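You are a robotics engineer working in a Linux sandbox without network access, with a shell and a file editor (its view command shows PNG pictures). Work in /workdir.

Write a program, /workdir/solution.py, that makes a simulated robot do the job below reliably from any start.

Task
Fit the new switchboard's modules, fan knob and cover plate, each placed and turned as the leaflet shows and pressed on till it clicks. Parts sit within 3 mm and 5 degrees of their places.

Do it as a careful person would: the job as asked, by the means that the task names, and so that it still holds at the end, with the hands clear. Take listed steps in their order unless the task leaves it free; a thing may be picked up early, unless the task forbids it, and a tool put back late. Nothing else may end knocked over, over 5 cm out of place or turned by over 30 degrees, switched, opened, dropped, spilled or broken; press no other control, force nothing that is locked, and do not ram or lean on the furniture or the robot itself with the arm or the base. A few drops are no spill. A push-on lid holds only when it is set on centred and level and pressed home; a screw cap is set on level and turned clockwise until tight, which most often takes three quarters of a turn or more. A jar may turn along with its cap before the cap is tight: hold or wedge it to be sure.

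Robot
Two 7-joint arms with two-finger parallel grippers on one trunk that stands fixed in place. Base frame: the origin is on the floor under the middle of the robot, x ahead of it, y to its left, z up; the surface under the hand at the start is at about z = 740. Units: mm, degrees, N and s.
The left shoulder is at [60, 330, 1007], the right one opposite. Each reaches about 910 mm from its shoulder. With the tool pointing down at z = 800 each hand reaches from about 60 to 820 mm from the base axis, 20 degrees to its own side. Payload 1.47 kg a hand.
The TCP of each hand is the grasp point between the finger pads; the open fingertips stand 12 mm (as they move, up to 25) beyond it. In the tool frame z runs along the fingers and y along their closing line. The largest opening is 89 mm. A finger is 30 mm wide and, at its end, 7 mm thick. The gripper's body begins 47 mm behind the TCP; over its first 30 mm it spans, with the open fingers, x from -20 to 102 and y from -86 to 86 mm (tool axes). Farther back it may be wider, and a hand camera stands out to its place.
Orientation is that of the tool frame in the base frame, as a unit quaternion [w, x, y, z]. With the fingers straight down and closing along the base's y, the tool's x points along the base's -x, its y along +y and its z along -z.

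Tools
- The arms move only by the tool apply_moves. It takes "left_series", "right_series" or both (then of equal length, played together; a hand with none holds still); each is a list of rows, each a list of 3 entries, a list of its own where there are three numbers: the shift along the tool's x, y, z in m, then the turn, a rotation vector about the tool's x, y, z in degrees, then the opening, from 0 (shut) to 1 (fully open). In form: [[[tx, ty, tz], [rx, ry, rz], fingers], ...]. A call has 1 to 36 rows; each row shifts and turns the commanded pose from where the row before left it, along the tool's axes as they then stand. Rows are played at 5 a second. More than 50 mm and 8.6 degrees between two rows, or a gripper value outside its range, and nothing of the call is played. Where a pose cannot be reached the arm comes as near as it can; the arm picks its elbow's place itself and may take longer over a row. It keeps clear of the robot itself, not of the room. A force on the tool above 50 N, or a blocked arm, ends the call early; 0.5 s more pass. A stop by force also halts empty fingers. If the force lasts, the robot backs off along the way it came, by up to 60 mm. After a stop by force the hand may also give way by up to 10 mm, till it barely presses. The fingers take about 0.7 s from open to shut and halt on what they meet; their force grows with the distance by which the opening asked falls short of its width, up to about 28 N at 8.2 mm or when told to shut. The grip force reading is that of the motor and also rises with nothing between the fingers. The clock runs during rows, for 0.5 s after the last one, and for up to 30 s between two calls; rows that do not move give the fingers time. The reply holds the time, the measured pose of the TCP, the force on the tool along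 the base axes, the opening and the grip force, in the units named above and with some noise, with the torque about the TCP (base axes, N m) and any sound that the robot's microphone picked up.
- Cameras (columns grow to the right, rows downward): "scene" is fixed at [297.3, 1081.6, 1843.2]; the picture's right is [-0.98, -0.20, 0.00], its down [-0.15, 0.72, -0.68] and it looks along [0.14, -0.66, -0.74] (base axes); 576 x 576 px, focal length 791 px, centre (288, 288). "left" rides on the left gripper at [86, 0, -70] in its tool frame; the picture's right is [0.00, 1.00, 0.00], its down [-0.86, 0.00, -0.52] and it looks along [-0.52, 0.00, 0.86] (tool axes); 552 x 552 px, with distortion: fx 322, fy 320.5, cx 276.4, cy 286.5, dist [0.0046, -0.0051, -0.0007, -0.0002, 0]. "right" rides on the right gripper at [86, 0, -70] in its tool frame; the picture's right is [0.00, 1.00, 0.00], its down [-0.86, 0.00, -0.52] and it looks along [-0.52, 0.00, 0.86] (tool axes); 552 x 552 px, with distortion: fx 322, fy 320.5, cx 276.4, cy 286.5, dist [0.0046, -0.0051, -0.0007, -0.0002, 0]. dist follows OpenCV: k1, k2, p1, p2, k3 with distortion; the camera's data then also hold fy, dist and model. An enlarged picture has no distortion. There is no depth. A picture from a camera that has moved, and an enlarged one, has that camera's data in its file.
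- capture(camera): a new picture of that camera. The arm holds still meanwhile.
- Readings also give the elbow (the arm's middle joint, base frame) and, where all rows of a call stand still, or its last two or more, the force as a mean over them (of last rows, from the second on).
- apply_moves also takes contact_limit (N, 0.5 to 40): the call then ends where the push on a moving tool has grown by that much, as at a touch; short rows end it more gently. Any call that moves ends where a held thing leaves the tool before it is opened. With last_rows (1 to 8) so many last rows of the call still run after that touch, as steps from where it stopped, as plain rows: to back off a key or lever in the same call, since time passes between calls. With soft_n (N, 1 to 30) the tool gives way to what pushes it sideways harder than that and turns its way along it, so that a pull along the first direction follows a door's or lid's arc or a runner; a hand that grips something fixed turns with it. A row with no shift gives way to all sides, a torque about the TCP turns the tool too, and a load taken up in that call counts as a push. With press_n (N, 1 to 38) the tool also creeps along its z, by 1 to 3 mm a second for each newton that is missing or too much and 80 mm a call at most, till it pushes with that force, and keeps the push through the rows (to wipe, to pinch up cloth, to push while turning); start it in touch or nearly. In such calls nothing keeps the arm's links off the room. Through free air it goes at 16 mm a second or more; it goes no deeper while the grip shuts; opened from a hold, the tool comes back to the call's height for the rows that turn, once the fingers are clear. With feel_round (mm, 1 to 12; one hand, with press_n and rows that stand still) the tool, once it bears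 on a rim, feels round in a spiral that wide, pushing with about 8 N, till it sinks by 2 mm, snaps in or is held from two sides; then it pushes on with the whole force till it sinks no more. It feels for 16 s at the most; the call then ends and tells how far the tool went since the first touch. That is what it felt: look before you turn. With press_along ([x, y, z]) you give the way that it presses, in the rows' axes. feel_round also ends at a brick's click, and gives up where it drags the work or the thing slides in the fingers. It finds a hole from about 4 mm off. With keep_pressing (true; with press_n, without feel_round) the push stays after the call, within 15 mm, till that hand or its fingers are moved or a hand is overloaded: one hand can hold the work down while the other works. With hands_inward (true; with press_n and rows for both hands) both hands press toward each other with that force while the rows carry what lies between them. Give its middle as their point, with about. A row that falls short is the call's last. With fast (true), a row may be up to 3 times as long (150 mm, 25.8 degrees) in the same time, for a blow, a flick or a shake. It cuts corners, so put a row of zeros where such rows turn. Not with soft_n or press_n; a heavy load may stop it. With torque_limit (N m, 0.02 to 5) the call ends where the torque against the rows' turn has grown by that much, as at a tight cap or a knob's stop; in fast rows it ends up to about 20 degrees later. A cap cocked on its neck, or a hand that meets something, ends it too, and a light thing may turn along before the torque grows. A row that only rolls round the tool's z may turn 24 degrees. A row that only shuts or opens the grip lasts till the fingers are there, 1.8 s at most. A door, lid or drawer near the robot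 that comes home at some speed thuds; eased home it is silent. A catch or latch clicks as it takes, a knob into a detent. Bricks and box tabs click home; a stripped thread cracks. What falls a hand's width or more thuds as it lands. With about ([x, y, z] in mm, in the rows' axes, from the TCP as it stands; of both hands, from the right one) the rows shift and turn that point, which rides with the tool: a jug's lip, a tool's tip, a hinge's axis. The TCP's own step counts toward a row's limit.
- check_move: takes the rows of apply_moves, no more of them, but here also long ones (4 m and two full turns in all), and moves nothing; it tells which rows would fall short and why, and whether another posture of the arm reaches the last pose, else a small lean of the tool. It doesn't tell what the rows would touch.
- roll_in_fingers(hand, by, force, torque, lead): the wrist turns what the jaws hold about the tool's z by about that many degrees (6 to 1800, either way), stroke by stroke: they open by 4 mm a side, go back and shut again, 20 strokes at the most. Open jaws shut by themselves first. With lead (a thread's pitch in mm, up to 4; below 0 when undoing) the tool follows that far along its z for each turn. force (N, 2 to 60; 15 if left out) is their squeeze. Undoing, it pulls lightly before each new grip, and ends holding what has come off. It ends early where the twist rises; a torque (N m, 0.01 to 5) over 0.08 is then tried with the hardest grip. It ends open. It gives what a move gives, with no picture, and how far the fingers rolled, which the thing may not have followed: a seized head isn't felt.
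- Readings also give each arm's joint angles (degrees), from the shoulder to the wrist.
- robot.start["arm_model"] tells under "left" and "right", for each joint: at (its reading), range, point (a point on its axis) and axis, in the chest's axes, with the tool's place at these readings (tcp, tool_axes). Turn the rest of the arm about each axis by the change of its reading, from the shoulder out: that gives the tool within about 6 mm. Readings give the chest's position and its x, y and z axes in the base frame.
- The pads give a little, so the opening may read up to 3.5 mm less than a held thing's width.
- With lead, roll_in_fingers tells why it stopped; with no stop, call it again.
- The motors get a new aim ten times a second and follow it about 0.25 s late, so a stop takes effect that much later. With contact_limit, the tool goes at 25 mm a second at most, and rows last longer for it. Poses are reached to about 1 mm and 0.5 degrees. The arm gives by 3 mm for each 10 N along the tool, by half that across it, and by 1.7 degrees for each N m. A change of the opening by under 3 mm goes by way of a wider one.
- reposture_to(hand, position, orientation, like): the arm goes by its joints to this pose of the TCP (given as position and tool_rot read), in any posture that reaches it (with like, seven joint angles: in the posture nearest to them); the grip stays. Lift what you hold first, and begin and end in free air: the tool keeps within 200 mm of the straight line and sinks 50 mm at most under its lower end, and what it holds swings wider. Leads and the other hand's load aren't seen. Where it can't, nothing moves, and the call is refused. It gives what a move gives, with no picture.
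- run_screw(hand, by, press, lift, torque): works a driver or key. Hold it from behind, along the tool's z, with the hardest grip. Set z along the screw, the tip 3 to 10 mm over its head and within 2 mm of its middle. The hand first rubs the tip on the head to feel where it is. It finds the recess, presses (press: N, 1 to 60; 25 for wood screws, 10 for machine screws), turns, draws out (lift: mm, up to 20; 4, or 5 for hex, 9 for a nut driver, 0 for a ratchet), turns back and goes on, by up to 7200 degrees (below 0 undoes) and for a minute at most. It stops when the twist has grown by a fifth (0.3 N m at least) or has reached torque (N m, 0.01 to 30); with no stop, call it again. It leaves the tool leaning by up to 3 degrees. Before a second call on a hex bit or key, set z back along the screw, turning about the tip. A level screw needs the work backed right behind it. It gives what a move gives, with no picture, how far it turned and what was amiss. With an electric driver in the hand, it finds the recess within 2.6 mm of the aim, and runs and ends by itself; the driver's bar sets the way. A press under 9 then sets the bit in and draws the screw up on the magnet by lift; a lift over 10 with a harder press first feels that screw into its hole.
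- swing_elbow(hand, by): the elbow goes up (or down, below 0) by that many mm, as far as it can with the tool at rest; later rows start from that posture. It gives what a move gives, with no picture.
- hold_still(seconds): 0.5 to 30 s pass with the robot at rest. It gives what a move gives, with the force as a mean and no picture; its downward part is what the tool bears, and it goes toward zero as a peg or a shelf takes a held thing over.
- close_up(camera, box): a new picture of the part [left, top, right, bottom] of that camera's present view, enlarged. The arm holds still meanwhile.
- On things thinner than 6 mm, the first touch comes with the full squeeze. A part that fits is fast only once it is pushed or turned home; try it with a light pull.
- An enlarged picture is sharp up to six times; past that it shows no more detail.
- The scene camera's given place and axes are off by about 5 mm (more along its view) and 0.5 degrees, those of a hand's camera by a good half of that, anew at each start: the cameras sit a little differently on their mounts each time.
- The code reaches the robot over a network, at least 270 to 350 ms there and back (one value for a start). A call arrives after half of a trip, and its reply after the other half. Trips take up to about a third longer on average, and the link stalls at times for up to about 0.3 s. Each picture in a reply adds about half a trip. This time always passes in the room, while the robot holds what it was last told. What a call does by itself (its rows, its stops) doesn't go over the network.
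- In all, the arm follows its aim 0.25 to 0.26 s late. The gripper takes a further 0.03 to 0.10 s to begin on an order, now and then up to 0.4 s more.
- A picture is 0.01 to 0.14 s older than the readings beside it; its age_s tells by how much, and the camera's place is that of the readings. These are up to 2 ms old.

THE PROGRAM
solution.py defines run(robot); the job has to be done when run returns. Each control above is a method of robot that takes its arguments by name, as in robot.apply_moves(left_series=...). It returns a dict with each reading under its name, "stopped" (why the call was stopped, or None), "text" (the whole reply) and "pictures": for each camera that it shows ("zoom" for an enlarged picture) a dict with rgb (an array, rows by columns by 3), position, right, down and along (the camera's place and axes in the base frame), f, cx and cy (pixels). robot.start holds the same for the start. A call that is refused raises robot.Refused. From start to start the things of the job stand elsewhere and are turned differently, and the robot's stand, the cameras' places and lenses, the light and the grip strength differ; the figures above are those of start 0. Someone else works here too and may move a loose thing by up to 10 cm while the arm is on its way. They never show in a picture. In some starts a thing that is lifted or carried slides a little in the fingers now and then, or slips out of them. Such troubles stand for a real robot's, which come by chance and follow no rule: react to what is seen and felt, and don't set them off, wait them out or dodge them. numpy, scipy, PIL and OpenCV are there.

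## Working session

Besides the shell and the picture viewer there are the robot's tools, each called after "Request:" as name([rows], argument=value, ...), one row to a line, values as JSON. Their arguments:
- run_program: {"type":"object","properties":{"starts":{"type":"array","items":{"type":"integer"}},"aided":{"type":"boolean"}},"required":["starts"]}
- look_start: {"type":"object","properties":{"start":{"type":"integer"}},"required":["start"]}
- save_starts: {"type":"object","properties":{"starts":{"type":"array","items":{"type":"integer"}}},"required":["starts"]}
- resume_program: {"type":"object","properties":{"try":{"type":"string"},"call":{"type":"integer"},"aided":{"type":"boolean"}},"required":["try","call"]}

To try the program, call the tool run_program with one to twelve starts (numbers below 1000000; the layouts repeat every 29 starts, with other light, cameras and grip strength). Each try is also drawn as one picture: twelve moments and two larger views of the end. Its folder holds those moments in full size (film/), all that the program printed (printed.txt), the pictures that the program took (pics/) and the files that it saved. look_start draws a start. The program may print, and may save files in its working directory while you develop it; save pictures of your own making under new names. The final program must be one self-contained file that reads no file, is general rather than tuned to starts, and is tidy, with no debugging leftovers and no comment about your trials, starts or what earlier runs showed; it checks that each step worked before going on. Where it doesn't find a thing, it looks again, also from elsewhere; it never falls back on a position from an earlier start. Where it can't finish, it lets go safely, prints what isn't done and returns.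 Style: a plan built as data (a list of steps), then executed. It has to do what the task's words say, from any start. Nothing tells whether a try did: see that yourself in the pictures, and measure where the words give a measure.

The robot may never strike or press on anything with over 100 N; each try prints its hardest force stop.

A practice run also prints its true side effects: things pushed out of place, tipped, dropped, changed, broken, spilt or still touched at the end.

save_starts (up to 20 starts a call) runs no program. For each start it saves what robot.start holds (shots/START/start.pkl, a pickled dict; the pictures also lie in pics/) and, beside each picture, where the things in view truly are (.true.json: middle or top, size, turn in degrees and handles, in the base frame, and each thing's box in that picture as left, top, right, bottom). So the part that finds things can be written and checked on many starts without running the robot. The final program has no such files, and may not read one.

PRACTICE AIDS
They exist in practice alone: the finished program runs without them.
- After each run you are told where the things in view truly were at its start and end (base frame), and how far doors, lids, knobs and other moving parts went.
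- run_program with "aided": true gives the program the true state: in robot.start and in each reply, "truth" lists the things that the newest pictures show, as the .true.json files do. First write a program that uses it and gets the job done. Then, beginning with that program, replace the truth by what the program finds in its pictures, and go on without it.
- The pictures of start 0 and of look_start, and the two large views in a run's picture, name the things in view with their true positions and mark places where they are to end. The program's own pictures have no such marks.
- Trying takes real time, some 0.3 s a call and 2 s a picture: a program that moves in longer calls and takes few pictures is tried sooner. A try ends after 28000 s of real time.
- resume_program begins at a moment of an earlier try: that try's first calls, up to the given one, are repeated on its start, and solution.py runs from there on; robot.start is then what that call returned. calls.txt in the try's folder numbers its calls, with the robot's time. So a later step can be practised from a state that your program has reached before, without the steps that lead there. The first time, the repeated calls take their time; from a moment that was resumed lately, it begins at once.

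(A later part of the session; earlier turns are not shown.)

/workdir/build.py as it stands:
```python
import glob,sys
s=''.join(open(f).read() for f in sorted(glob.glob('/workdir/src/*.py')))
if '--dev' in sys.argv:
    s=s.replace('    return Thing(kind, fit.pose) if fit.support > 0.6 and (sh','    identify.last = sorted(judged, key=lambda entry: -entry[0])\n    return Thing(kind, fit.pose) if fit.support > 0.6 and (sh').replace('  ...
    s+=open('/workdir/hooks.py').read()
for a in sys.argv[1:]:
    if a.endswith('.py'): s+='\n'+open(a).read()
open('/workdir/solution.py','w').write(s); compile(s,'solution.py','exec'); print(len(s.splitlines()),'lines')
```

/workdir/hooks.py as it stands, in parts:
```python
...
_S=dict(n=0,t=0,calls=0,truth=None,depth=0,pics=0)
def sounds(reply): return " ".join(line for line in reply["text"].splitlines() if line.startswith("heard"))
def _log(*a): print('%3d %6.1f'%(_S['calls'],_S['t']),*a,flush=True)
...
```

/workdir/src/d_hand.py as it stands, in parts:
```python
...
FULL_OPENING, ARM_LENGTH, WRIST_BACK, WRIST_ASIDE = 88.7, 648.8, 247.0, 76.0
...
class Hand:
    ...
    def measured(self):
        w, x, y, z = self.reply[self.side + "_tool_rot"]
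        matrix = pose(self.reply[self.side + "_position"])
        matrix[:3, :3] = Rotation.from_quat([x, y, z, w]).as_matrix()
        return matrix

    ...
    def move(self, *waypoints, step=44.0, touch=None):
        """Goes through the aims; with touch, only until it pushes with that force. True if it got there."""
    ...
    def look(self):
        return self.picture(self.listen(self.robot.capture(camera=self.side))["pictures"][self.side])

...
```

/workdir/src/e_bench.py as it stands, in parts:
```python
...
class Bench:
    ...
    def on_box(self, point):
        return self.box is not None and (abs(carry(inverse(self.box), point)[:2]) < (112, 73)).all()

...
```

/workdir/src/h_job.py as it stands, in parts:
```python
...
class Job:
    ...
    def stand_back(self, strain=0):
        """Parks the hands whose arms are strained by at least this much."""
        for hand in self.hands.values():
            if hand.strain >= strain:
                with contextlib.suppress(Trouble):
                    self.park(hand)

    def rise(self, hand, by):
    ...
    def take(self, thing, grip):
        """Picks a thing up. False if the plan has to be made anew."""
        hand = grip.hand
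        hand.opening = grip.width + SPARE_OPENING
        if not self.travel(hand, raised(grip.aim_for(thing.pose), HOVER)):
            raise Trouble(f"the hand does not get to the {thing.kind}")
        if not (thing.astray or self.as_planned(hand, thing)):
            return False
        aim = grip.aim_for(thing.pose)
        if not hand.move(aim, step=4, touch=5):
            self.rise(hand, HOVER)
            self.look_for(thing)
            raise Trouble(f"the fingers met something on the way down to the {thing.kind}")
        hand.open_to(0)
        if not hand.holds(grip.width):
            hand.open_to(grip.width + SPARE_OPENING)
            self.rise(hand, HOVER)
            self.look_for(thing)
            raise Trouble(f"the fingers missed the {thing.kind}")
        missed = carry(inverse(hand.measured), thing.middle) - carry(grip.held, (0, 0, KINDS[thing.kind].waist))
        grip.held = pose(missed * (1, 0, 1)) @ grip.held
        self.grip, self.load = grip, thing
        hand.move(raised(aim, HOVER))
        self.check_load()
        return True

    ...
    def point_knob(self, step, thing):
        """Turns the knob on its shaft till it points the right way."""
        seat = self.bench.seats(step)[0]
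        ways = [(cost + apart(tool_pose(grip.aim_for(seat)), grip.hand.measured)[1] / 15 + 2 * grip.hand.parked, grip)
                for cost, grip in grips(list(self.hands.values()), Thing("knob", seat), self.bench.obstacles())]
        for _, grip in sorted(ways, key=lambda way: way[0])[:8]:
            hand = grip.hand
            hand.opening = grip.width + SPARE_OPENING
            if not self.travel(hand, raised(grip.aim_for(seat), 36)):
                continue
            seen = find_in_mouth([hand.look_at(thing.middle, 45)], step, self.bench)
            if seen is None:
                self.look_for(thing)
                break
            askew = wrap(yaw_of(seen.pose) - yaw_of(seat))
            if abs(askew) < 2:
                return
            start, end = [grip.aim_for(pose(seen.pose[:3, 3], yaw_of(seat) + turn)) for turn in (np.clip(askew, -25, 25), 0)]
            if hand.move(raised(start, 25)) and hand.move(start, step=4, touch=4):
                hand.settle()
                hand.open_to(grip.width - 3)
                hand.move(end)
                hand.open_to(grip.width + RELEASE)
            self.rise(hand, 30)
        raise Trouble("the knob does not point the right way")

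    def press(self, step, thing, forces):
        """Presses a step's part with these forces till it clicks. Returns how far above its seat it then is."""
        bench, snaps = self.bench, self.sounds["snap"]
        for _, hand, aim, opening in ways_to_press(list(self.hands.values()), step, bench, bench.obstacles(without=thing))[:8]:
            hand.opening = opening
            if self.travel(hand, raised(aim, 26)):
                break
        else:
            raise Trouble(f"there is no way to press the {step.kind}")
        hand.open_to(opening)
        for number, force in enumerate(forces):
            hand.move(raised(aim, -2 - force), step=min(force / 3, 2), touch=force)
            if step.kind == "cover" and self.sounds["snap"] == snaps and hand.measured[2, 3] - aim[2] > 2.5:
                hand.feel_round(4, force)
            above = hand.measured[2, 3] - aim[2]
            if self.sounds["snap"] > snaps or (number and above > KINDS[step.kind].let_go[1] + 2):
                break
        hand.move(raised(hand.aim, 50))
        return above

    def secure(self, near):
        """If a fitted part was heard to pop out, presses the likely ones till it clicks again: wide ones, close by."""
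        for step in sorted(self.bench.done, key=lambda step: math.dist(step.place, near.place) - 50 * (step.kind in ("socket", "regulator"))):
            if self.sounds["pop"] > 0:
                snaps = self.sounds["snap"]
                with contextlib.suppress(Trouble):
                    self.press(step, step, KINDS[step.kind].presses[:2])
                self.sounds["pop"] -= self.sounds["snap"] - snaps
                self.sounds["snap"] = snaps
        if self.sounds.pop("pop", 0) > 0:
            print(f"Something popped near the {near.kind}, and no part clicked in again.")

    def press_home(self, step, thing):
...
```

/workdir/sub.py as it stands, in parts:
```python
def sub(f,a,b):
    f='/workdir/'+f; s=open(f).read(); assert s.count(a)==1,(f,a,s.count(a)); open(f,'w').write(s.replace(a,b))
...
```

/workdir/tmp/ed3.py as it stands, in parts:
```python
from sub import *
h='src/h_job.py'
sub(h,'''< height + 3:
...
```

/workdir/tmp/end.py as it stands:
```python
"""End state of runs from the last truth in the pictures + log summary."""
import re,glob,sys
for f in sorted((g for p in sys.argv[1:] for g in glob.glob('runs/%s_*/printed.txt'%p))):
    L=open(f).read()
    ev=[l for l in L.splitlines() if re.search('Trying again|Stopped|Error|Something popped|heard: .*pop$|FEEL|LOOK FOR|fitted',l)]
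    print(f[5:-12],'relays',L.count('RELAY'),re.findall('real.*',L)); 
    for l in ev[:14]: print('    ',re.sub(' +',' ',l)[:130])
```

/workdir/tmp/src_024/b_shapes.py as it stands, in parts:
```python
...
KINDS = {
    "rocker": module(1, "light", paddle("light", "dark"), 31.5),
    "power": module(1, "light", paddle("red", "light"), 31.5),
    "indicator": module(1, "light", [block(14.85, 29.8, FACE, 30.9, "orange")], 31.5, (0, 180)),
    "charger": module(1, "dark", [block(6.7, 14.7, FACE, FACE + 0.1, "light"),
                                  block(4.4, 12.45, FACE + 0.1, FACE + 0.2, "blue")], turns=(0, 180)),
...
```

View /workdir/runs/027_start250/film.png

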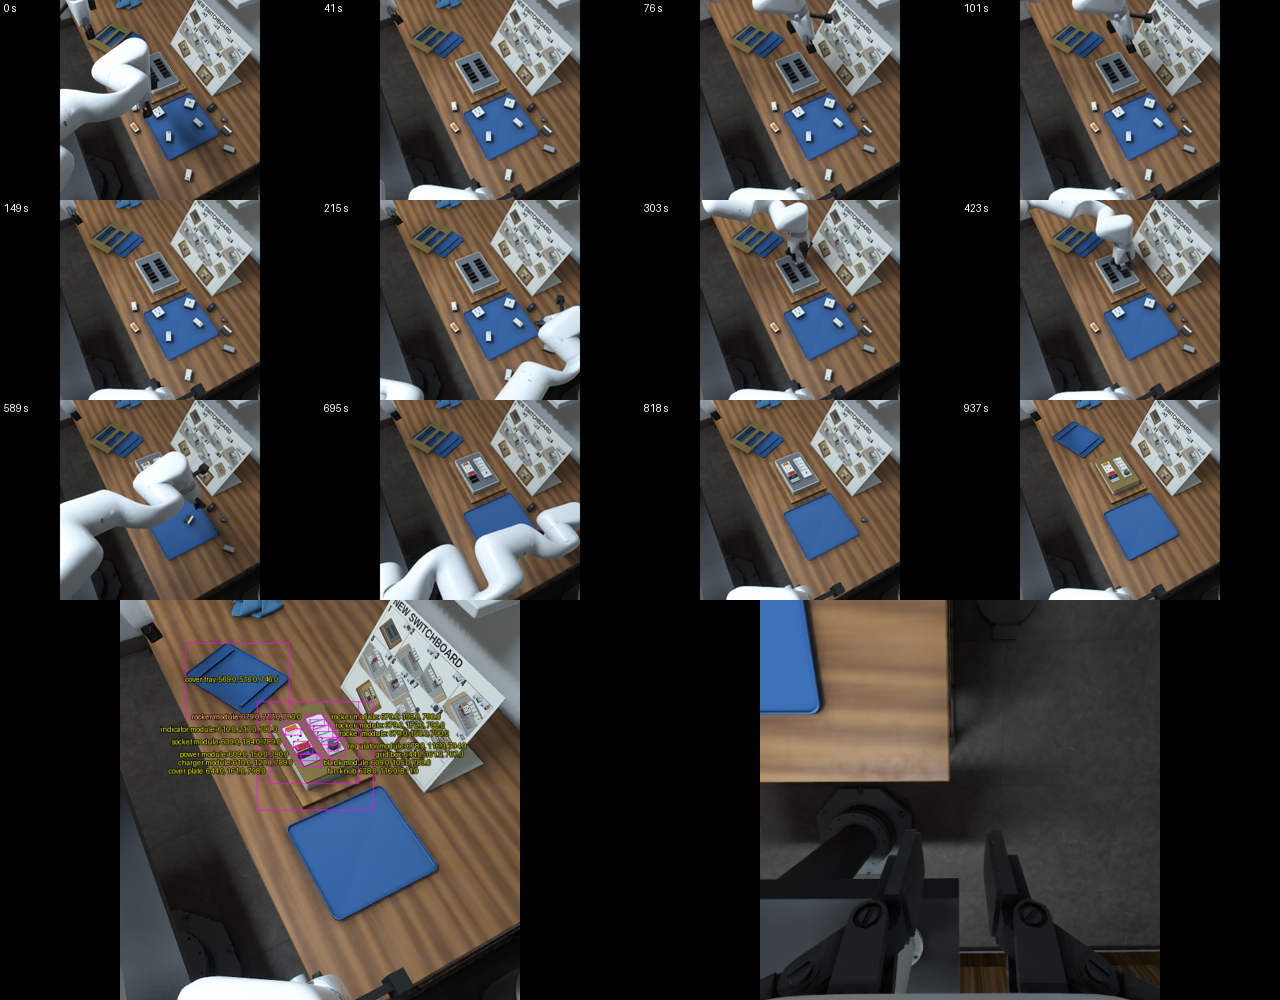

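```bash
cd /workdir; ./lg 027_start246 205 275 170; echo; ./lg 027_start235 283 318 170
```

```text
205 413.4 SOUND heard: snap
205 413.4 move r stop to [602.5 122. 818.5 -0.1 15. ] off [0.7 1.1 14.6 -0. 0.1] F [-1. 0.3 1.1] gap 0.0 heard: snap 
206 414.6 pressed indicator above 0.6 {'snap': 1}
206 414.6 STEP 7 power
207 414.6 plan power [725.1 -229.5 744. ] y95.5 t0.0 right w44 pick [725. -230. 784. -85. -0.] place [595. 55. 814. 90. 0.] seat d8 [46. 44. -5. 71. -8. 54. 47.]
210 419.3 identify p41 [725. -230. 744.] None [714.1 -215.8 744.2] y5.1 t0.0 knob w-44 sh-0.66 sup0.31 | err [-73.9 -389.8 4.7] y54.1 tilt0
211 423.6 LOOK FOR power [725.1 -229.5 769. ]
215 428.5 identify p43 [691. -196. 744.] power [692. -197. 743.5] y88.2 t0.0 power w461 sh0.81 sup0.95 | err [0. 0. -0.5] y0.2 tilt0
216 428.5 plan power [692. -197. 743.5] y88.2 t0.0 right w44 pick [692. -197. 784. -92. 0.] place [595. 55. 814. 90. 0.] seat d8 [15. 12. -7. 99. 2. 49. -1.]
219 437.5 identify p44 [692. -197. 744.] power [692.2 -197.1 743.7] y88.0 t0.0 power w578 sh0.82 sup0.95 | err [0.2 -0.1 -0.3] y0.0 tilt0
220 443.5 move r ok to [692.2 -197.1 784.2 -92. 0. ] off [0.8 0.2 0.8 0.2 -0.1] F [0.5 -0.2 1.8] gap 60.0 
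221 445.2 grip 0 gap 44.8 
226 458.2 box p45 [629.8 65.7 793.9] y-90.1 t0.4 sup0.95 | err [-0.4 0.8 -0.1] y-0.1 tilt0
226 458.2 inhand | err [0.6 -0.7 -1. ] y-0.2 tilt0
227 460.7 move r ok to [595.3 54.7 841. 89.9 0. ] off [-0.3 0.3 -0.1 -0.1 0.1] F [0.6 0. -0.2] gap 44.8 
227 460.7 settled [-0.3 0.3 -0.1]
228 462.9 move r stop to [595.3 54.7 824. 89.9 0. ] off [0. 0.6 8.6 -0.1 -0. ] F [-0.2 0.1 0.2] gap 44.8 
229 464.7 move r stop to [595.3 54.7 824. 89.9 0. ] off [0.1 0.6 8.6 -0.1 0.1] F [-0.4 -0.5 0.8] gap 44.8 
233 467.2 box p46 [629.7 65.6 793.9] y-90.1 t0.3 sup0.93 | err [-0.4 0.6 -0.1] y-0.1 tilt0
233 467.2 inhand | err [-0.3 -1. -1.3] y-0.2 tilt0
234 469.9 move r ok to [595.2 55.8 841. 89.9 0. ] off [0.6 0.1 -0. 0.5 0.2] F [-0.2 -0.1 0.5] gap 44.8 
234 469.9 settled [0.6 0.1 -0. ]
235 472.0 move r stop to [595.2 55.8 824. 89.9 0. ] off [0.1 -0.8 8.7 -0. 0.1] F [0.4 -1.1 0.7] gap 44.8 
236 473.7 SOUND heard: pop
236 473.7 move r stop to [595.2 55.8 824. 89.9 0. ] off [0. -0.5 8.7 0. 0.2] F [-0.9 0.2 -0.1] gap 44.8 heard: pop 
240 476.4 box p47 [629.6 65.6 793.8] y-90.1 t0.3 sup0.95 | err [-0.5 0.6 -0.2] y-0.1 tilt0
240 476.4 inhand | err [0.4 -0.5 -1.7] y-0.1 tilt0
241 479.0 move r ok to [595.1 53.4 840.9 89.9 0. ] off [0.4 0.2 -0.3 0. -0.1] F [-0.4 -0.2 -0.1] gap 44.2 
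241 479.0 settled [0.4 0.2 -0.3]
242 481.9 SOUND heard: snap
242 481.9 move r stop to [595.1 53.4 823.9 89.9 0. ] off [0.7 -0.1 2. -0.1 -0.2] F [0.5 -0.2 0.1] gap 44.2 heard: snap 
243 483.1 grip 51 gap 50.5 
244 484.2 press power
247 487.6 grip 0 gap 0.0 
248 491.8 move r stop to [595.2 88.2 818.1 89.9 0. ] off [-0.4 0.2 9.9 0.2 -0.2] F [0. 0. 0.3] gap 0.0 
249 493.8 move r stop to [595.2 88.2 813.1 89.9 0. ] off [-0.3 0.4 14.9 0.1 0. ] F [-0.4 -0.3 1.4] gap 0.0 
250 495.0 pressed socket above 0.9 {'pop': 1, 'snap': 1}
253 499.4 grip 31 gap 30.8 
254 503.7 move r stop to [664.1 20.6 818.4 89.9 0. ] off [0.6 -0.9 10.1 0.1 0. ] F [-0.5 -0.7 0.8] gap 30.8 
255 505.8 move r stop to [664.1 20.6 813.4 89.9 0. ] off [1.1 -0.4 15.1 0.1 0. ] F [-0.5 -0.3 1.3] gap 30.8 
256 507.0 pressed regulator above 1.1 {'pop': 1, 'snap': 1}
259 510.2 grip 0 gap 0.1 
260 514.5 move r stop to [595.2 129.2 823.5 89.9 15. ] off [0.1 0.5 9.8 -0.3 0.3] F [0.2 -0.3 0.4] gap 0.1 
261 516.5 move r stop to [595.2 129.2 818.5 89.9 15. ] off [0.6 0.6 14.7 -0.3 0.4] F [-0.8 -0.5 1.2] gap 0.1 
262 517.7 pressed indicator above 0.7 {'pop': 1, 'snap': 1}
265 522.5 grip 0 gap 0.1 
266 526.8 move r stop to [664.1 61.5 823.5 89.9 15. ] off [0.3 0.8 9.4 0.1 -0. ] F [-0.1 -0.1 0.2] gap 0.1 
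267 529.1 move r stop to [664.1 61.5 818.5 89.9 15. ] off [-0.2 0.9 14.4 0.2 -0.1] F [-0.3 -0.2 1.7] gap 0.1 
268 530.4 pressed rocker above 0.4 {'pop': 1, 'snap': 1}
271 533.4 grip 0 gap 0.1 
272 537.8 move r stop to [666. 83.8 823.5 74.9 15. ] off [1. 0. 9.6 0.1 0. ] F [-0.5 0.2 0.7] gap 0.1 
273 539.9 move r stop to [666. 83.8 818.5 74.9 15. ] off [0.2 0. 14.4 0.1 -0.1] F [0.5 0.2 1.1] gap 0.1 
274 541.1 pressed rocker above 0.4 {'pop': 1, 'snap': 1}

283 554.8 grip 0 gap 44.5 
287 560.0 box p51 [615.6 75.7 793.7] y-91.8 t0.4 sup0.94 | err [0.4 -0.2 -0.3] y0.2 tilt0
287 560.0 inhand | err [0.8 -1.3 -1.1] y-179.7 tilt0
288 562.5 move r ok to [580.1 44.8 840.4 88.2 -0. ] off [-0.1 0.9 0.2 0.1 0.2] F [0.3 -0.1 -0.4] gap 44.5 
288 562.5 settled [-0.1 0.9 0.2]
289 565.4 move r stop to [580.1 44.8 823.4 88.2 -0. ] off [0.5 -0.2 2.2 0.1 0.1] F [-0.5 -0.1 0.3] gap 44.5 
290 566.6 grip 51 gap 50.2 
291 567.8 press charger
294 573.2 grip 0 gap 0.2 
295 577.0 move r stop to [580.1 43. 818.1 -1.8 0. ] off [0.1 1. 14.7 0. 0.1] F [0.2 0. -0.3] gap 0.2 
296 579.2 SOUND heard: snap
296 579.2 move r stop to [580.1 43. 813.1 -1.8 0. ] off [0.1 0.7 18.4 0. 0.1] F [0.4 -0.3 0.7] gap 0.2 heard: snap 
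297 580.4 pressed charger above 4.4 {'snap': 1}
297 580.4 LOOK FOR charger [580.1 43. 798.7]
302 588.5 box p52 [615.2 76.8 795.4] y-91.7 t0.1 sup0.93 | err [0.1 0.8 1.4] y0.3 tilt0
314 606.5 in mouth [54, 55, 56] [0.2 0.3 1. ] y0.1 t0.7 | err [-0. 0. 1.3] y-179.5 tilt0
Trying again: the charger did not click home.
316 610.9 wound left [-44. -39. 15. 145. 20. 61. -40.]
317 612.7 unwound left [-7. -39. -15. 145. -5. 59. -18.]
317 612.7 press charger
```

```bash
cd /workdir; ./lg 027_start242 92 108 170; echo; ./lg 027_start248 75 90 170;  echo; ./lg 027_start249 130 146 170; echo;  ./lg 027_start244 86 104 170
```

```text
 94 203.3 box p34 [640.4 105.8 794. ] y-90.2 t0.1 sup0.97 | err [0.4 -0.1 -0. ] y-0.2 tilt0
 94 203.3 inhand | err [-0.3 -0.6 0.4] y0.0 tilt0
 95 205.8 move r ok to [675. 136.6 844.3 89.8 35. ] off [0.5 -1.1 -0. 0.2 0.1] F [0.3 0.1 -0.5] gap 44.6 
 96 206.9 settled [-0.3 -0.2 -0.6]
 97 209.6 move r ok to [675. 136.6 827.3 89.8 35. ] off [-0.3 -1. 2.6 -0.4 0.2] F [-0.6 1.1 3.5] gap 44.6 
 98 211.0 grip 51 gap 50.9 
 99 212.1 press rocker
102 216.0 grip 0 gap 0.0 
103 219.8 move r stop to [676.2 141.5 824.5 59.8 25. ] off [-0.5 0.8 14.4 0. -0.4] F [0.2 0.1 0.7] gap 0.0 
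104 222.2 SOUND heard: snap
104 222.2 move r stop to [676.2 141.5 819.5 59.8 25. ] off [0.4 0.7 18.1 0. 0.1] F [-0.3 0.1 -0.2] gap 0.0 heard: snap 
105 223.6 pressed rocker above 4.1 {'snap': 1}
105 223.6 LOOK FOR rocker [675. 139.5 799. ]
107 228.3 wound right [-145. 59. 136. 143. -40. 73. 11.]
108 232.6 unwound right [-8. -40. -16. 146. -6. 59. -19.]

 77 151.2 box p31 [610.3 152.9 793.8] y18.5 t0.1 sup0.99 | err [0.3 -0.1 -0.2] y-0.5 tilt0
 77 151.2 inhand | err [0.4 0.2 0.1] y0.3 tilt0
 78 153.4 move l ok to [545.4 167.6 841.4 18.5 -0. ] off [-0.5 -0.7 -0.1 0.3 0.3] F [-0.3 0.7 -1. ] gap 44.3 
 78 153.4 settled [-0.5 -0.7 -0.1]
 79 156.3 move l stop to [545.4 167.6 824.4 18.5 -0. ] off [-0. -0.6 1.2 0.1 -0. ] F [1.3 -0.8 -1.3] gap 44.3 
 80 157.6 grip 51 gap 50.8 
 81 158.6 press rocker
 84 161.4 grip 0 gap 0.0 
 85 165.0 move l stop to [546. 167.8 820.7 18.5 0. ] off [-0.4 -0.3 14.8 0.1 -0.1] F [0.7 0.7 -0.3] gap 0.0 
 86 167.0 SOUND heard: snap
 86 167.0 move l stop to [546. 167.8 815.7 18.5 0. ] off [0.2 -0.7 17.9 0.1 -0.1] F [0.2 0.4 -0.2] gap 0.0 heard: snap 
 87 168.2 pressed rocker above 3.9 {'snap': 1}
 87 168.2 LOOK FOR rocker [546. 167.8 798.8]
 90 170.8 box p32 [610.1 152.7 795.9] y18.5 t0.4 sup0.85 | err [-0.7 -0.2 1.9] y-0.5 tilt0

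132 241.1 box p44 [667. 65.3 793.4] y-95.8 t0.3 sup0.99 | err [0.1 0.3 -0.6] y0.2 tilt0
132 241.1 inhand | err [-0.1 0.5 0.2] y0.3 tilt0
133 243.5 move l ok to [704.7 95.3 842.4 -95.8 -0. ] off [0.8 0.5 0.5 0.1 0.2] F [-1.1 0.3 0.5] gap 44.7 
133 243.5 settled [0.8 0.5 0.5]
134 246.1 move l stop to [704.7 95.3 825.4 -95.8 -0. ] off [0.8 0.7 3.7 0.1 0.2] F [-0.5 0.4 -1.1] gap 44.7 
135 247.3 move l ok to [704.7 95.3 825.4 -95.8 -0. ] off [-0.1 0.2 2.5 -0.1 -0.3] F [1.3 2.7 2.3] gap 44.7 
136 248.9 grip 51 gap 50.3 
137 249.8 press rocker
140 253.3 grip 0 gap 0.0 
141 256.9 move l stop to [704. 88.2 823.1 -95.8 15. ] off [0.5 -0.7 15.6 -0.2 0.1] F [-0.5 -0.3 0.9] gap 0.0 
142 259.3 SOUND heard: snap
142 259.3 move l stop to [704. 88.2 818.1 -95.8 15. ] off [1.1 0.8 18.2 -0. 0.1] F [0.1 -0.5 -0.8] gap 0.0 heard: snap 
143 260.4 pressed rocker above 4.2 {'snap': 1}
143 260.4 LOOK FOR rocker [704.7 95.4 798.4]
146 263.7 box p45 [666.9 65.8 795.9] y-95.9 t0.4 sup0.86 | err [-0.1 0.6 1.9] y0.1 tilt0

 86 182.7 pressed rocker above 0.8 {'snap': 1}
 86 182.7 STEP 1 rocker
 88 187.1 wound left [-40. -38. 11. 145. 17. 60. -36.]
 89 188.8 unwound left [-7. -39. -15. 146. -5. 58. -18.]
 90 188.8 plan rocker [528.5 -272.6 743.5] y95.6 t0.0 right w44 pick [528. -272. 784. -84. 12.] place [672. 51. 814. 93. 12.] seat d8 [-8. -39. -15. 145. -5. 58. -18.]
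 93 192.9 identify p32 [528. -273. 744.] rocker [528. -272.9 744. ] y95.5 t0.0 rocker w438 sh0.77 sup0.95 | err [-0. 0.1 0. ] y-0.5 tilt0
 94 198.2 move r stop to [527.9 -272. 784.7 -84.5 12. ] off [1.8 1.4 1.4 0.1 -0.1] F [0.5 0.2 0.1] gap 60.0 
 95 199.2 LOOK FOR rocker [528. -272.9 769. ]
 99 204.0 identify p34 [529. -273. 744.] rocker [528.2 -273.1 743.9] y95.5 t0.0 rocker w350 sh0.93 sup1.00 | err [0.2 -0.1 -0.1] y-0.5 tilt0
100 204.0 identify p35 [475. -185. 740.] None [458.3 -182.5 739.7] y178.6 t0.0 knob w6 sh0.65 sup0.37 | err [-83.7 22.5 -3.8] y155.6 tilt0
Trying again: the fingers met something on the way down to the rocker.
103 211.2 plan rocker [542.5 -333.5 743.8] y61.7 t0.0 right w44 pick [543. -333. 784. 62. -12.] place [672. 51. 814. -87. -12.] seat d8 [-10. -40. -13. 146. -3. 59. -20.]
```

```bash
cd /workdir; cat > tmp/ed4.py <<'E'
from sub import *
h='src/h_job.py'
sub(h,'abs(askew) < 2:','abs(askew) < 1.5:')
sub(h,'if self.sounds["snap"] > snaps or (number and above','if (self.sounds["snap"] > snaps and above < 3) or (number and above')
sub(h,'''                with contextlib.suppress(Trouble):
                    self.press(step, step, KINDS[step.kind].presses[:2])
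''','''                try:
                    self.press(step, step, KINDS[step.kind].presses[:2])
                except Trouble as trouble:
                    print(f"A part may have popped out: {trouble}.")
''')
sub(h,'''        if self.sounds.pop("pop", 0) > 0:
            print(f"Something popped near the {near.kind}, and no part clicked in again.")
''','''        del self.sounds["pop"]
''')
sub(h,'if not hand.move(aim, step=4, touch=5):','if not hand.move(aim, step=4, touch=5) and hand.aim[2] > aim[2] + 2:')
E
./py tmp/ed4.py; cat > tmp/x7.py <<'E'
# induced drops
import random
_D=dict(job=None,arm=False,rnd=None,seen=None,n=0)
_bo=Job.bring_over
def bring_over(j,aim):
    if _D['rnd'] is None: _D['rnd']=random.Random(int(j.bench.box[0,3]*1000))
    _D['job']=j
    if j.grip is not _D['seen']:
        _D['seen']=j.grip; _D['arm']=_D['rnd'].random()<PDROP(j) and _D['n']<4
    try: return _bo(j,aim)
    finally: _D['arm']=False
Job.bring_over=bring_over
PDROP=lambda j:0 if j.grip.kind=='cover' else 0.25
_pl=Hand.play
def play(h,rows,**o):
    j=_D['job']
    if _D['arm'] and j.grip and j.grip.hand is h and len(rows)>3 and not o:
        _D['arm']=False; _D['n']+=1; k=_D['rnd'].randrange(1,len(rows)); z=[[0,0,0],[0,0,0]]
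        wide=(j.grip.width+7)/FULL_OPENING
        rows=rows[:k]+[r[:2]+[wide] for r in rows[k:k+2]]+[z+[wide]]*2+[z+[0]]*5
        _pl(h,rows); h.reply['stopped']='induced drop'; h.look()
        T=min((t for t in _S['truth'] if j.grip.kind in t['name']),key=lambda t:np.linalg.norm(t['centre'][:2]-h.measured[:2,3]),default=None)
        _log('DROP',j.grip.kind,'from',h.measured[:3,3].round(),T and (T['centre'],T['yaw'],T['tilt']),'on box' if T and j.bench.on_box(T['centre']) else '')
    else: _pl(h,rows,**o)
Hand.play=play
E
python3 build.py --dev tmp/x7.py; sed -i 's/Something popped/popped|DROP|examine|in mouth.*None/' tmp/end.py
```

```text
1802 lines
```

Request:
run_program(starts=[254,255,257,258,259,260,262,263], aided=true)

```text
start 254: the program ran to its end; ended at 853 s after 449 calls; force stops 0; side effects: none; picture: runs/028_start254/film.png
truly, at the start (base frame, mm): grid box middle [638.0, 18.0, 767.0], turned -91.0 degrees; rocker module middle [780.0, -80.0, 756.0], turned -164.0 degrees; rocker module middle [447.0, -89.0, 756.0], turned 62.0 degrees; rocker module middle [620.0, -376.0, 760.0], turned -161.0 degrees; rocker module middle [433.0, -428.0, 756.0], turned 61.0 degrees; regulator module middle [699.0, -200.0, 764.0], turned -94.0 degrees; indicator module middle [771.0, -444.0, 756.0], turned -80.0 degrees; socket module middle [616.0, -485.0, 755.0], turned -95.0 degrees; power module middle [688.0, -267.0, 760.0], turned -139.0 degrees; charger module middle [789.0, -279.0, 755.0], turned -136.0 degrees; blank module middle [519.0, -206.0, 759.0], turned -173.0 degrees; fan knob middle [440.0, -167.0, 747.0], turned -17.0 degrees; cover plate middle [581.0, 354.0, 756.0], turned 169.0 degrees; module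 tray middle [615.0, -290.0, 745.0], turned -90.0 degrees; cover tray middle [559.0, 316.0, 746.0], turned -89.0 degrees
truly, at the end (base frame, mm): grid box middle [638.0, 18.0, 767.0], turned -91.0 degrees; rocker module middle [672.0, 28.0, 790.0], turned -91.0 degrees; rocker module middle [672.0, 6.0, 790.0], turned -91.0 degrees; rocker module middle [673.0, 73.0, 790.0], turned -91.0 degrees; rocker module middle [673.0, 51.0, 790.0], turned -91.0 degrees; regulator module middle [672.0, -28.0, 794.0], turned -91.0 degrees; indicator module middle [604.0, 74.0, 790.0], turned 89.0 degrees; socket module middle [604.0, 40.0, 789.0], turned -91.0 degrees; power module middle [604.0, 7.0, 790.0], turned -91.0 degrees; charger module middle [603.0, -16.0, 789.0], turned -91.0 degrees; blank module middle [603.0, -38.0, 789.0], turned -91.0 degrees; fan knob middle [672.0, -28.0, 811.0], turned -91.0 degrees; cover plate middle [638.0, 18.0, 798.0], turned 89.0 degrees; cover tray middle [559.0, 316.0, 746.0], turned -89.0 degrees; module tray middle [615.0, -290.0, 745.0], turned -90.0 degrees
18.4 817.3 -90.5   0. ] off [-0.2 -0.6  9.3 -0.   0.2] F [0.1 0.6 2. ] gap 0.2 heard: snap 
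447  848.4    pressed cover above 0.3 {'snap': 1}
All parts are fitted.
...................................................................................................
...................................................................................................
...................................................................................................
...................................................................................................
...................................................................................................
...................................................................................................
...................................................................................................
...................................................................................................
...................................................................................................
...................................................................................................
...................................................................................................
...................................................................................................
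...................................................................................................
...................................................................................................
...................................................................................................
...................................................................................................
...................................................................................................
...................................................................................................
...................................................................................................
...................................................................................................
...................................................................................................
...................................................................................................
...................................................................................................
real 1267 s, cpu 125 s, 79 pictures

start 255: the program ran to its end; ended at 1105 s after 523 calls; force stops 0; side effects: none; picture: runs/028_start255/film.png
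truly, at the start (base frame, mm): grid box middle [510.0, 127.0, 767.0], turned 9.0 degrees; rocker module middle [496.0, -89.0, 760.0], turned -91.0 degrees; rocker module middle [384.0, -63.0, 756.0], turned -37.0 degrees; rocker module middle [740.0, -128.0, 756.0], turned 20.0 degrees; rocker module middle [600.0, -357.0, 756.0], turned -179.0 degrees; regulator module middle [669.0, -50.0, 764.0], turned -94.0 degrees; indicator module middle [565.0, -120.0, 760.0], turned -172.0 degrees; socket module middle [563.0, -196.0, 759.0], turned 168.0 degrees; power module middle [522.0, -354.0, 756.0], turned 75.0 degrees; charger module middle [444.0, -309.0, 755.0], turned -2.0 degrees; blank module middle [385.0, -234.0, 755.0], turned 55.0 degrees; fan knob middle [640.0, -131.0, 751.0], turned 45.0 degrees; cover plate middle [556.0, 576.0, 756.0], turned -53.0 degrees; module tray middle [585.0, -140.0, 745.0], turned -90.0 degrees; cover tray middle [570.0, 517.0, 746.0], turned -69.0 degrees; switchboard leaflet middle [837.0, 153.0, 873.0], turned -89.0 degrees
truly, at the end (base frame, mm): grid box middle [510.0, 127.0, 767.0], turned 9.0 degrees; rocker module middle [516.0, 163.0, 790.0], turned 9.0 degrees; rocker module middle [449.0, 152.0, 790.0], turned 9.0 degrees; rocker module middle [494.0, 159.0, 790.0], turned 9.0 degrees; rocker module middle [472.0, 156.0, 790.0], turned 9.0 degrees; regulator module middle [549.0, 168.0, 794.0], turned 9.0 degrees; indicator module middle [460.0, 84.0, 790.0], turned -171.0 degrees; socket module middle [493.0, 89.0, 789.0], turned 9.0 degrees; power module middle [463.0, -289.0, 756.0], turned 74.0 degrees; charger module middle [500.0, -203.0, 759.0], turned 5.0 degrees; blank module middle [385.0, -234.0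, 755.0], turned 55.0 degrees; fan knob middle [640.0, -131.0, 751.0], turned 45.0 degrees; cover plate middle [556.0, 576.0, 756.0], turned -53.0 degrees; cover tray middle [570.0, 517.0, 746.0], turned -69.0 degrees
 way to carry the power.
Trying again: there is no way to carry the power.
Stopped: the power could not be fitted.
Not fitted: power, blank, charger, knob, cover.
...................................................................................................
...................................................................................................
...................................................................................................
...................................................................................................
...................................................................................................
...................................................................................................
...................................................................................................
...................................................................................................
...................................................................................................
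...................................................................................................
...................................................................................................
...................................................................................................
...................................................................................................
...................................................................................................
...................................................................................................
...................................................................................................
...................................................................................................
...................................................................................................
...................................................................................................
...................................................................................................
...................................................................................................
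...................................................................................................
...................................................................................................
real 1629 s, cpu 300 s, 131 pictures

start 257: the program ran to its end; ended at 1052 s after 528 calls; force stops 0; side effects: none; picture: runs/028_start257/film.png
truly, at the start (base frame, mm): grid box middle [655.0, 91.0, 767.0], turned -170.0 degrees; rocker module middle [641.0, -156.0, 760.0], turned -68.0 degrees; rocker module middle [628.0, -388.0, 756.0], turned 122.0 degrees; rocker module middle [543.0, -72.0, 756.0], turned 85.0 degrees; rocker module middle [560.0, -258.0, 760.0], turned -8.0 degrees; regulator module middle [650.0, -227.0, 764.0], turned 158.0 degrees; indicator module middle [703.0, -282.0, 760.0], turned 1.0 degrees; socket module middle [647.0, -294.0, 759.0], turned 88.0 degrees; power module middle [617.0, -92.0, 756.0], turned 62.0 degrees; charger module middle [763.0, -283.0, 759.0], turned -146.0 degrees; blank module middle [494.0, -337.0, 755.0], turned 7.0 degrees; fan knob middle [829.0, -147.0, 747.0], turned -116.0 degrees; cover plate middle [706.0, 357.0, 755.0], turned 5.0 degrees; module tray middle [665.0, -240.0, 745.0], turned -90.0 degrees
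truly, at the end (base frame, mm): grid box middle [655.0, 91.0, 767.0], turned -170.0 degrees; rocker module middle [695.0, 63.0, 790.0], turned -170.0 degrees; rocker module middle [650.0, 55.0, 790.0], turned -170.0 degrees; rocker module middle [717.0, 67.0, 790.0], turned -170.0 degrees; rocker module middle [672.0, 59.0, 790.0], turned -170.0 degrees; regulator module middle [617.0, 49.0, 794.0], turned -170.0 degrees; indicator module middle [704.0, 135.0, 790.0], turned 10.0 degrees; socket module middle [671.0, 129.0, 789.0], turned -170.0 degrees; power module middle [638.0, 122.0, 790.0], turned -170.0 degrees; charger module middle [616.0, 119.0, 789.0], turned -170.0 degrees; blank module middle [594.0, 115.0, 789.0], turned 10.0 degrees; fan knob middle [617.0, 49.0, 811.0], turned -170.0 degrees; cover plate middle [655.0, 91.0, 798.0], turned 10.0 degrees; cover tray middle [664.0, 401.0, 746.0], turned -87.0 degrees
 817.4  10.6   0. ] off [ 0.2 -0.3  9.  -0.1  0. ] F [-1.1 -0.5  0.5] gap 0.0 heard: snap 
526 1047.7    pressed cover above -0.0 {'snap': 1}
All parts are fitted.
...................................................................................................
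...................................................................................................
...................................................................................................
...................................................................................................
...................................................................................................
...................................................................................................
...................................................................................................
...................................................................................................
...................................................................................................
...................................................................................................
...................................................................................................
...................................................................................................
...................................................................................................
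...................................................................................................
...................................................................................................
...................................................................................................
...................................................................................................
...................................................................................................
...................................................................................................
...................................................................................................
...................................................................................................
...................................................................................................
...................................................................................................
real 1526 s, cpu 147 s, 90 pictures

start 258: the program ran to its end; ended at 517 s after 272 calls; force stops 0; side effects: none; picture: runs/028_start258/film.png
truly, at the start (base frame, mm): grid box middle [665.0, -38.0, 767.0], turned 92.0 degrees; rocker module middle [790.0, -299.0, 756.0], turned -8.0 degrees; rocker module middle [427.0, -109.0, 756.0], turned 134.0 degrees; rocker module middle [437.0, -173.0, 756.0], turned 130.0 degrees; rocker module middle [628.0, -311.0, 760.0], turned -5.0 degrees; regulator module middle [699.0, -250.0, 764.0], turned -94.0 degrees; indicator module middle [521.0, -540.0, 756.0], turned 85.0 degrees; socket module middle [616.0, -421.0, 759.0], turned -160.0 degrees; power module middle [477.0, -20.0, 756.0], turned 8.0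 degrees; charger module middle [510.0, -368.0, 759.0], turned -90.0 degrees; blank module middle [791.0, -425.0, 755.0], turned 106.0 degrees; fan knob middle [447.0, -320.0, 747.0], turned 36.0 degrees; cover plate middle [574.0, 252.0, 755.0], turned 173.0 degrees; cover tray middle [615.0, 302.0, 746.0], turned -85.0 degrees; module tray middle [615.0, -340.0, 745.0], turned -90.0 degrees
truly, at the end (base frame, mm): grid box middle [665.0, -38.0, 767.0], turned 92.0 degrees; rocker module middle [630.0, -28.0, 790.0], turned 92.0 degrees; rocker module middle [632.0, -73.0, 790.0], turned 92.0 degrees; rocker module middle [631.0, -50.0, 790.0], turned 92.0 degrees; rocker module middle [633.0, -95.0, 790.0], turned 92.0 degrees; regulator module middle [629.0, 6.0, 794.0], turned 92.0 degrees; indicator module middle [702.0, -93.0, 790.0], turned -88.0 degrees; socket module middle [700.0, -59.0, 789.0], turned 92.0 degrees; power module middle [700.0, -26.0, 790.0], turned 92.0 degrees; charger module middle [510.0, -368.0, 759.0], turned -90.0 degrees; blank module middle [814.0, 12.0, 750.0], turned -144.0 degrees; fan knob middle [447.0, -320.0, 747.0], turned 36.0 degrees; cover plate middle [574.0, 252.0, 755.0], turned 173.0 degrees; module tray middle [615.0, -340.0, 745.0], turned -90.0 degrees; cover tray middle [615.0, 302.0, 746.0], turned -85.0 degrees
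ere is no way to carry the blank.
Trying again: there is no way to carry the blank.
Stopped: the blank could not be fitted.
Not fitted: blank, charger, knob, cover.
...................................................................................................
...................................................................................................
...................................................................................................
...................................................................................................
...................................................................................................
...................................................................................................
...................................................................................................
...................................................................................................
...................................................................................................
...................................................................................................
...................................................................................................
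...................................................................................................
...................................................................................................
...................................................................................................
...................................................................................................
...................................................................................................
...................................................................................................
...................................................................................................
...................................................................................................
...................................................................................................
...................................................................................................
...................................................................................................
...................................................................................................
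real 807 s, cpu 103 s, 57 pictures

start 259: the program ran to its end; ended at 698 s after 298 calls; force stops 0; side effects: none; picture: runs/028_start259/film.png
truly, at the start (base frame, mm): grid box middle [579.0, 57.0, 767.0], turned -89.0 degrees; rocker module middle [385.0, 27.0, 756.0], turned -85.0 degrees; rocker module middle [667.0, -474.0, 756.0], turned 23.0 degrees; rocker module middle [502.0, -424.0, 756.0], turned -85.0 degrees; rocker module middle [681.0, -231.0, 760.0], turned -175.0 degrees; regulator module middle [622.0, -191.0, 764.0], turned -37.0 degrees; indicator module middle [539.0, -217.0, 760.0], turned -173.0 degrees; socket module middle [506.0, -149.0, 759.0], turned 174.0 degrees; power module middle [626.0, -259.0, 760.0], turned 129.0 degrees; charger module middle [425.0, 130.0, 755.0], turned 12.0 degrees; blank module middle [390.0, -266.0, 755.0], turned 140.0 degrees; fan knob middle [738.0, -74.0, 747.0], turned 71.0 degrees; cover plate middle [509.0, 454.0, 756.0], turned -89.0 degrees; cover tray middle [491.0, 362.0, 746.0], turned -85.0 degrees; module tray middle [565.0, -240.0, 745.0], turned -90.0 degrees
truly, at the end (base frame, mm): grid box middle [579.0, 57.0, 767.0], turned -89.0 degrees; rocker module middle [613.0, 114.0, 790.0], turned -89.0 degrees; rocker module middle [620.0, 12.0, 798.0], turned -8.0 degrees; rocker module middle [387.0, -34.0, 756.0], turned -103.0 degrees; rocker module middle [613.0, 92.0, 790.0], turned -89.0 degrees; regulator module middle [624.0, -189.0, 764.0], turned -38.0 degrees; indicator module middle [538.0, -216.0, 760.0], turned -175.0 degrees; socket module middle [506.0, -149.0, 759.0], turned 174.0 degrees; power module middle [626.0, -259.0,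 760.0], turned 129.0 degrees; charger module middle [425.0, 130.0, 755.0], turned 12.0 degrees; blank module middle [390.0, -266.0, 755.0], turned 140.0 degrees; fan knob middle [738.0, -74.0, 747.0], turned 71.0 degrees; cover plate middle [509.0, 454.0, 756.0], turned -89.0 degrees; cover tray middle [491.0, 362.0, 746.0], turned -85.0 degrees; module tray middle [565.0, -240.0, 745.0], turned -90.0 degrees
 no way to carry the rocker.
Stopped: the rocker could not be fitted.
Not fitted: rocker, rocker, regulator, socket, indicator, power, blank, charger, knob, cover.
...................................................................................................
...................................................................................................
...................................................................................................
...................................................................................................
...................................................................................................
...................................................................................................
...................................................................................................
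...................................................................................................
...................................................................................................
...................................................................................................
...................................................................................................
...................................................................................................
...................................................................................................
...................................................................................................
...................................................................................................
...................................................................................................
...................................................................................................
...................................................................................................
...................................................................................................
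...................................................................................................
...................................................................................................
...................................................................................................
...................................................................................................
real 1050 s, cpu 230 s, 72 pictures

start 260: the program ran to its end; ended at 758 s after 382 calls; force stops 0; side effects: none; picture: runs/028_start260/film.png
truly, at the start (base frame, mm): grid box middle [478.0, 115.0, 767.0], turned 84.0 degrees; rocker module middle [467.0, -198.0, 760.0], turned -112.0 degrees; rocker module middle [581.0, -107.0, 760.0], turned -71.0 degrees; rocker module middle [390.0, -135.0, 756.0], turned -96.0 degrees; rocker module middle [713.0, 53.0, 756.0], turned 59.0 degrees; regulator module middle [582.0, -263.0, 764.0], turned 18.0 degrees; indicator module middle [748.0, -338.0, 756.0], turned 53.0 degrees; socket module middle [506.0, -133.0, 759.0], turned 24.0 degrees; power module middle [738.0, -144.0, 756.0], turned 9.0 degrees; charger module middle [655.0, -209.0, 759.0], turned -172.0 degrees; blank module middle [444.0, -368.0, 755.0], turned -172.0 degrees; fan knob middle [533.0, -364.0, 747.0], turned 54.0 degrees; cover plate middle [602.0, 502.0, 756.0], turned 128.0 degrees; module tray middle [565.0, -190.0, 745.0], turned -90.0 degrees; cover tray middle [528.0, 443.0, 746.0], turned -97.0 degrees
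truly, at the end (base frame, mm): grid box middle [478.0, 115.0, 767.0], turned 84.0 degrees; rocker module middle [443.0, 108.0, 790.0], turned 84.0 degrees; rocker module middle [438.0, 63.0, 790.0], turned 84.0 degrees; rocker module middle [441.0, 85.0, 790.0], turned 84.0 degrees; rocker module middle [445.0, 130.0, 790.0], turned 84.0 degrees; regulator module middle [448.0, 164.0, 794.0], turned 84.0 degrees; indicator module middle [507.0, 56.0, 790.0], turned 84.0 degrees; socket module middle [510.0, 89.0, 789.0], turned 84.0 degrees; power module middle [514.0, 123.0, 791.0], turned 84.0 degrees; charger module middle [516.0, 145.0, 789.0], turned -96.0 degrees; blank module middle [518.0, 168.0, 789.0], turned -96.0 degrees; fan knob middle [448.0, 164.0, 811.0], turned 85.0 degrees; cover plate middle [478.0, 115.0, 798.0], turned 84.0 degrees; cover tray middle [528.0, 443.0, 746.0], turned -97.0 degrees; module tray middle [565.0, -190.0, 745.0], turned -90.0 degrees
 115.6 817.7 -95.7   0. ] off [0.1 0.  9.2 0.1 0. ] F [ 0.5 -0.6  0. ] gap 0.0 heard: snap 
380  753.2    pressed cover above 0.2 {'snap': 1}
All parts are fitted.
...................................................................................................
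...................................................................................................
...................................................................................................
...................................................................................................
...................................................................................................
...................................................................................................
...................................................................................................
...................................................................................................
...................................................................................................
...................................................................................................
...................................................................................................
...................................................................................................
...................................................................................................
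...................................................................................................
...................................................................................................
...................................................................................................
...................................................................................................
...................................................................................................
...................................................................................................
...................................................................................................
...................................................................................................
...................................................................................................
...................................................................................................
real 1097 s, cpu 126 s, 67 pictures

start 262: the program ran to its end; ended at 713 s after 333 calls; force stops 0; side effects: none; picture: runs/028_start262/film.png
truly, at the start (base frame, mm): grid box middle [696.0, 124.0, 767.0], turned -91.0 degrees; rocker module middle [856.0, -196.0, 756.0], turned -111.0 degrees; rocker module middle [772.0, -122.0, 760.0], turned 98.0 degrees; rocker module middle [676.0, -408.0, 756.0], turned -113.0 degrees; rocker module middle [534.0, 124.0, 756.0], turned 86.0 degrees; regulator module middle [820.0, -389.0, 760.0], turned 107.0 degrees; indicator module middle [593.0, -165.0, 760.0], turned 81.0 degrees; socket module middle [743.0, -240.0, 759.0], turned -120.0 degrees; power module middle [683.0, -109.0, 760.0], turned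 179.0 degrees; charger module middle [498.0, -160.0, 755.0], turned 1.0 degrees; blank module middle [495.0, 12.0, 755.0], turned -76.0 degrees; fan knob middle [473.0, -71.0, 747.0], turned 121.0 degrees; cover plate middle [611.0, 429.0, 756.0], turned 33.0 degrees; cover tray middle [651.0, 449.0, 746.0], turned -82.0 degrees
truly, at the end (base frame, mm): grid box middle [696.0, 124.0, 767.0], turned -91.0 degrees; rocker module middle [731.0, 135.0, 790.0], turned -91.0 degrees; rocker module middle [731.0, 157.0, 790.0], turned -90.0 degrees; rocker module middle [731.0, 180.0, 790.0], turned -91.0 degrees; rocker module middle [574.0, 284.0, 756.0], turned 73.0 degrees; regulator module middle [820.0, -389.0, 760.0], turned 107.0 degrees; indicator module middle [593.0, -165.0, 760.0], turned 81.0 degrees; socket module middle [743.0, -240.0, 759.0], turned -120.0 degrees; power module middle [683.0, -109.0, 760.0], turned 179.0 degrees; charger module middle [498.0, -160.0, 755.0], turned 1.0 degrees; blank module middle [495.0, 12.0, 755.0], turned -76.0 degrees; fan knob middle [473.0, -71.0, 747.0], turned 121.0 degrees; cover plate middle [610.0, 429.0, 756.0], turned 33.0 degrees; cover tray middle [651.0, 449.0, 746.0], turned -82.0 degrees
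 there is no way to carry the rocker.
Stopped: the rocker could not be fitted.
Not fitted: rocker, regulator, socket, indicator, power, blank, charger, knob, cover.
...................................................................................................
...................................................................................................
...................................................................................................
...................................................................................................
...................................................................................................
...................................................................................................
...................................................................................................
...................................................................................................
...................................................................................................
...................................................................................................
...................................................................................................
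...................................................................................................
...................................................................................................
...................................................................................................
...................................................................................................
...................................................................................................
...................................................................................................
...................................................................................................
...................................................................................................
...................................................................................................
...................................................................................................
...................................................................................................
...................................................................................................
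real 998 s, cpu 166 s, 73 pictures

start 263: the program ran to its end; ended at 730 s after 342 calls; force stops 0; side effects: none; picture: runs/028_start263/film.png
truly, at the start (base frame, mm): grid box middle [683.0, 54.0, 767.0], turned -89.0 degrees; rocker module middle [771.0, -259.0, 760.0], turned -155.0 degrees; rocker module middle [629.0, -428.0, 756.0], turned -176.0 degrees; rocker module middle [566.0, -197.0, 760.0], turned 33.0 degrees; rocker module middle [698.0, -141.0, 760.0], turned -19.0 degrees; regulator module middle [841.0, -260.0, 760.0], turned 133.0 degrees; indicator module middle [600.0, -338.0, 760.0], turned 65.0 degrees; socket module middle [723.0, -428.0, 755.0], turned -108.0 degrees; power module middle [527.0, -44.0, 756.0], turned 81.0 degrees; charger module middle [822.0, -197.0, 755.0], turned 91.0 degrees; blank module middle [484.0, -238.0, 755.0], turned 67.0 degrees; fan knob middle [480.0, -111.0, 747.0], turned -93.0 degrees; cover plate middle [626.0, 370.0, 756.0], turned -168.0 degrees; module tray middle [665.0, -240.0, 745.0], turned -90.0 degrees
truly, at the end (base frame, mm): grid box middle [683.0, 54.0, 767.0], turned -89.0 degrees; rocker module middle [718.0, 66.0, 790.0], turned -89.0 degrees; rocker module middle [717.0, 89.0, 790.0], turned -89.0 degrees; rocker module middle [568.0, 8.0, 760.0], turned 174.0 degrees; rocker module middle [717.0, 111.0, 790.0], turned -89.0 degrees; regulator module middle [841.0, -260.0, 760.0], turned 133.0 degrees; indicator module middle [600.0, -338.0, 760.0], turned 65.0 degrees; socket module middle [723.0, -428.0, 755.0], turned -108.0 degrees; power module middle [492.0, 24.0, 756.0], turned 1.0 degrees; charger module middle [822.0, -197.0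, 755.0], turned 91.0 degrees; blank module middle [484.0, -238.0, 755.0], turned 67.0 degrees; fan knob middle [480.0, -111.0, 747.0], turned -93.0 degrees; cover plate middle [626.0, 370.0, 756.0], turned -168.0 degrees; cover tray middle [686.0, 392.0, 746.0], turned -89.0 degrees
there is no way to carry the rocker.
Stopped: the rocker could not be fitted.
Not fitted: rocker, regulator, socket, indicator, power, blank, charger, knob, cover.
...................................................................................................
...................................................................................................
...................................................................................................
...................................................................................................
...................................................................................................
...................................................................................................
...................................................................................................
...................................................................................................
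...................................................................................................
...................................................................................................
...................................................................................................
...................................................................................................
...................................................................................................
...................................................................................................
...................................................................................................
...................................................................................................
...................................................................................................
...................................................................................................
...................................................................................................
...................................................................................................
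...................................................................................................
...................................................................................................
...................................................................................................
real 1041 s, cpu 177 s, 84 pictures
```

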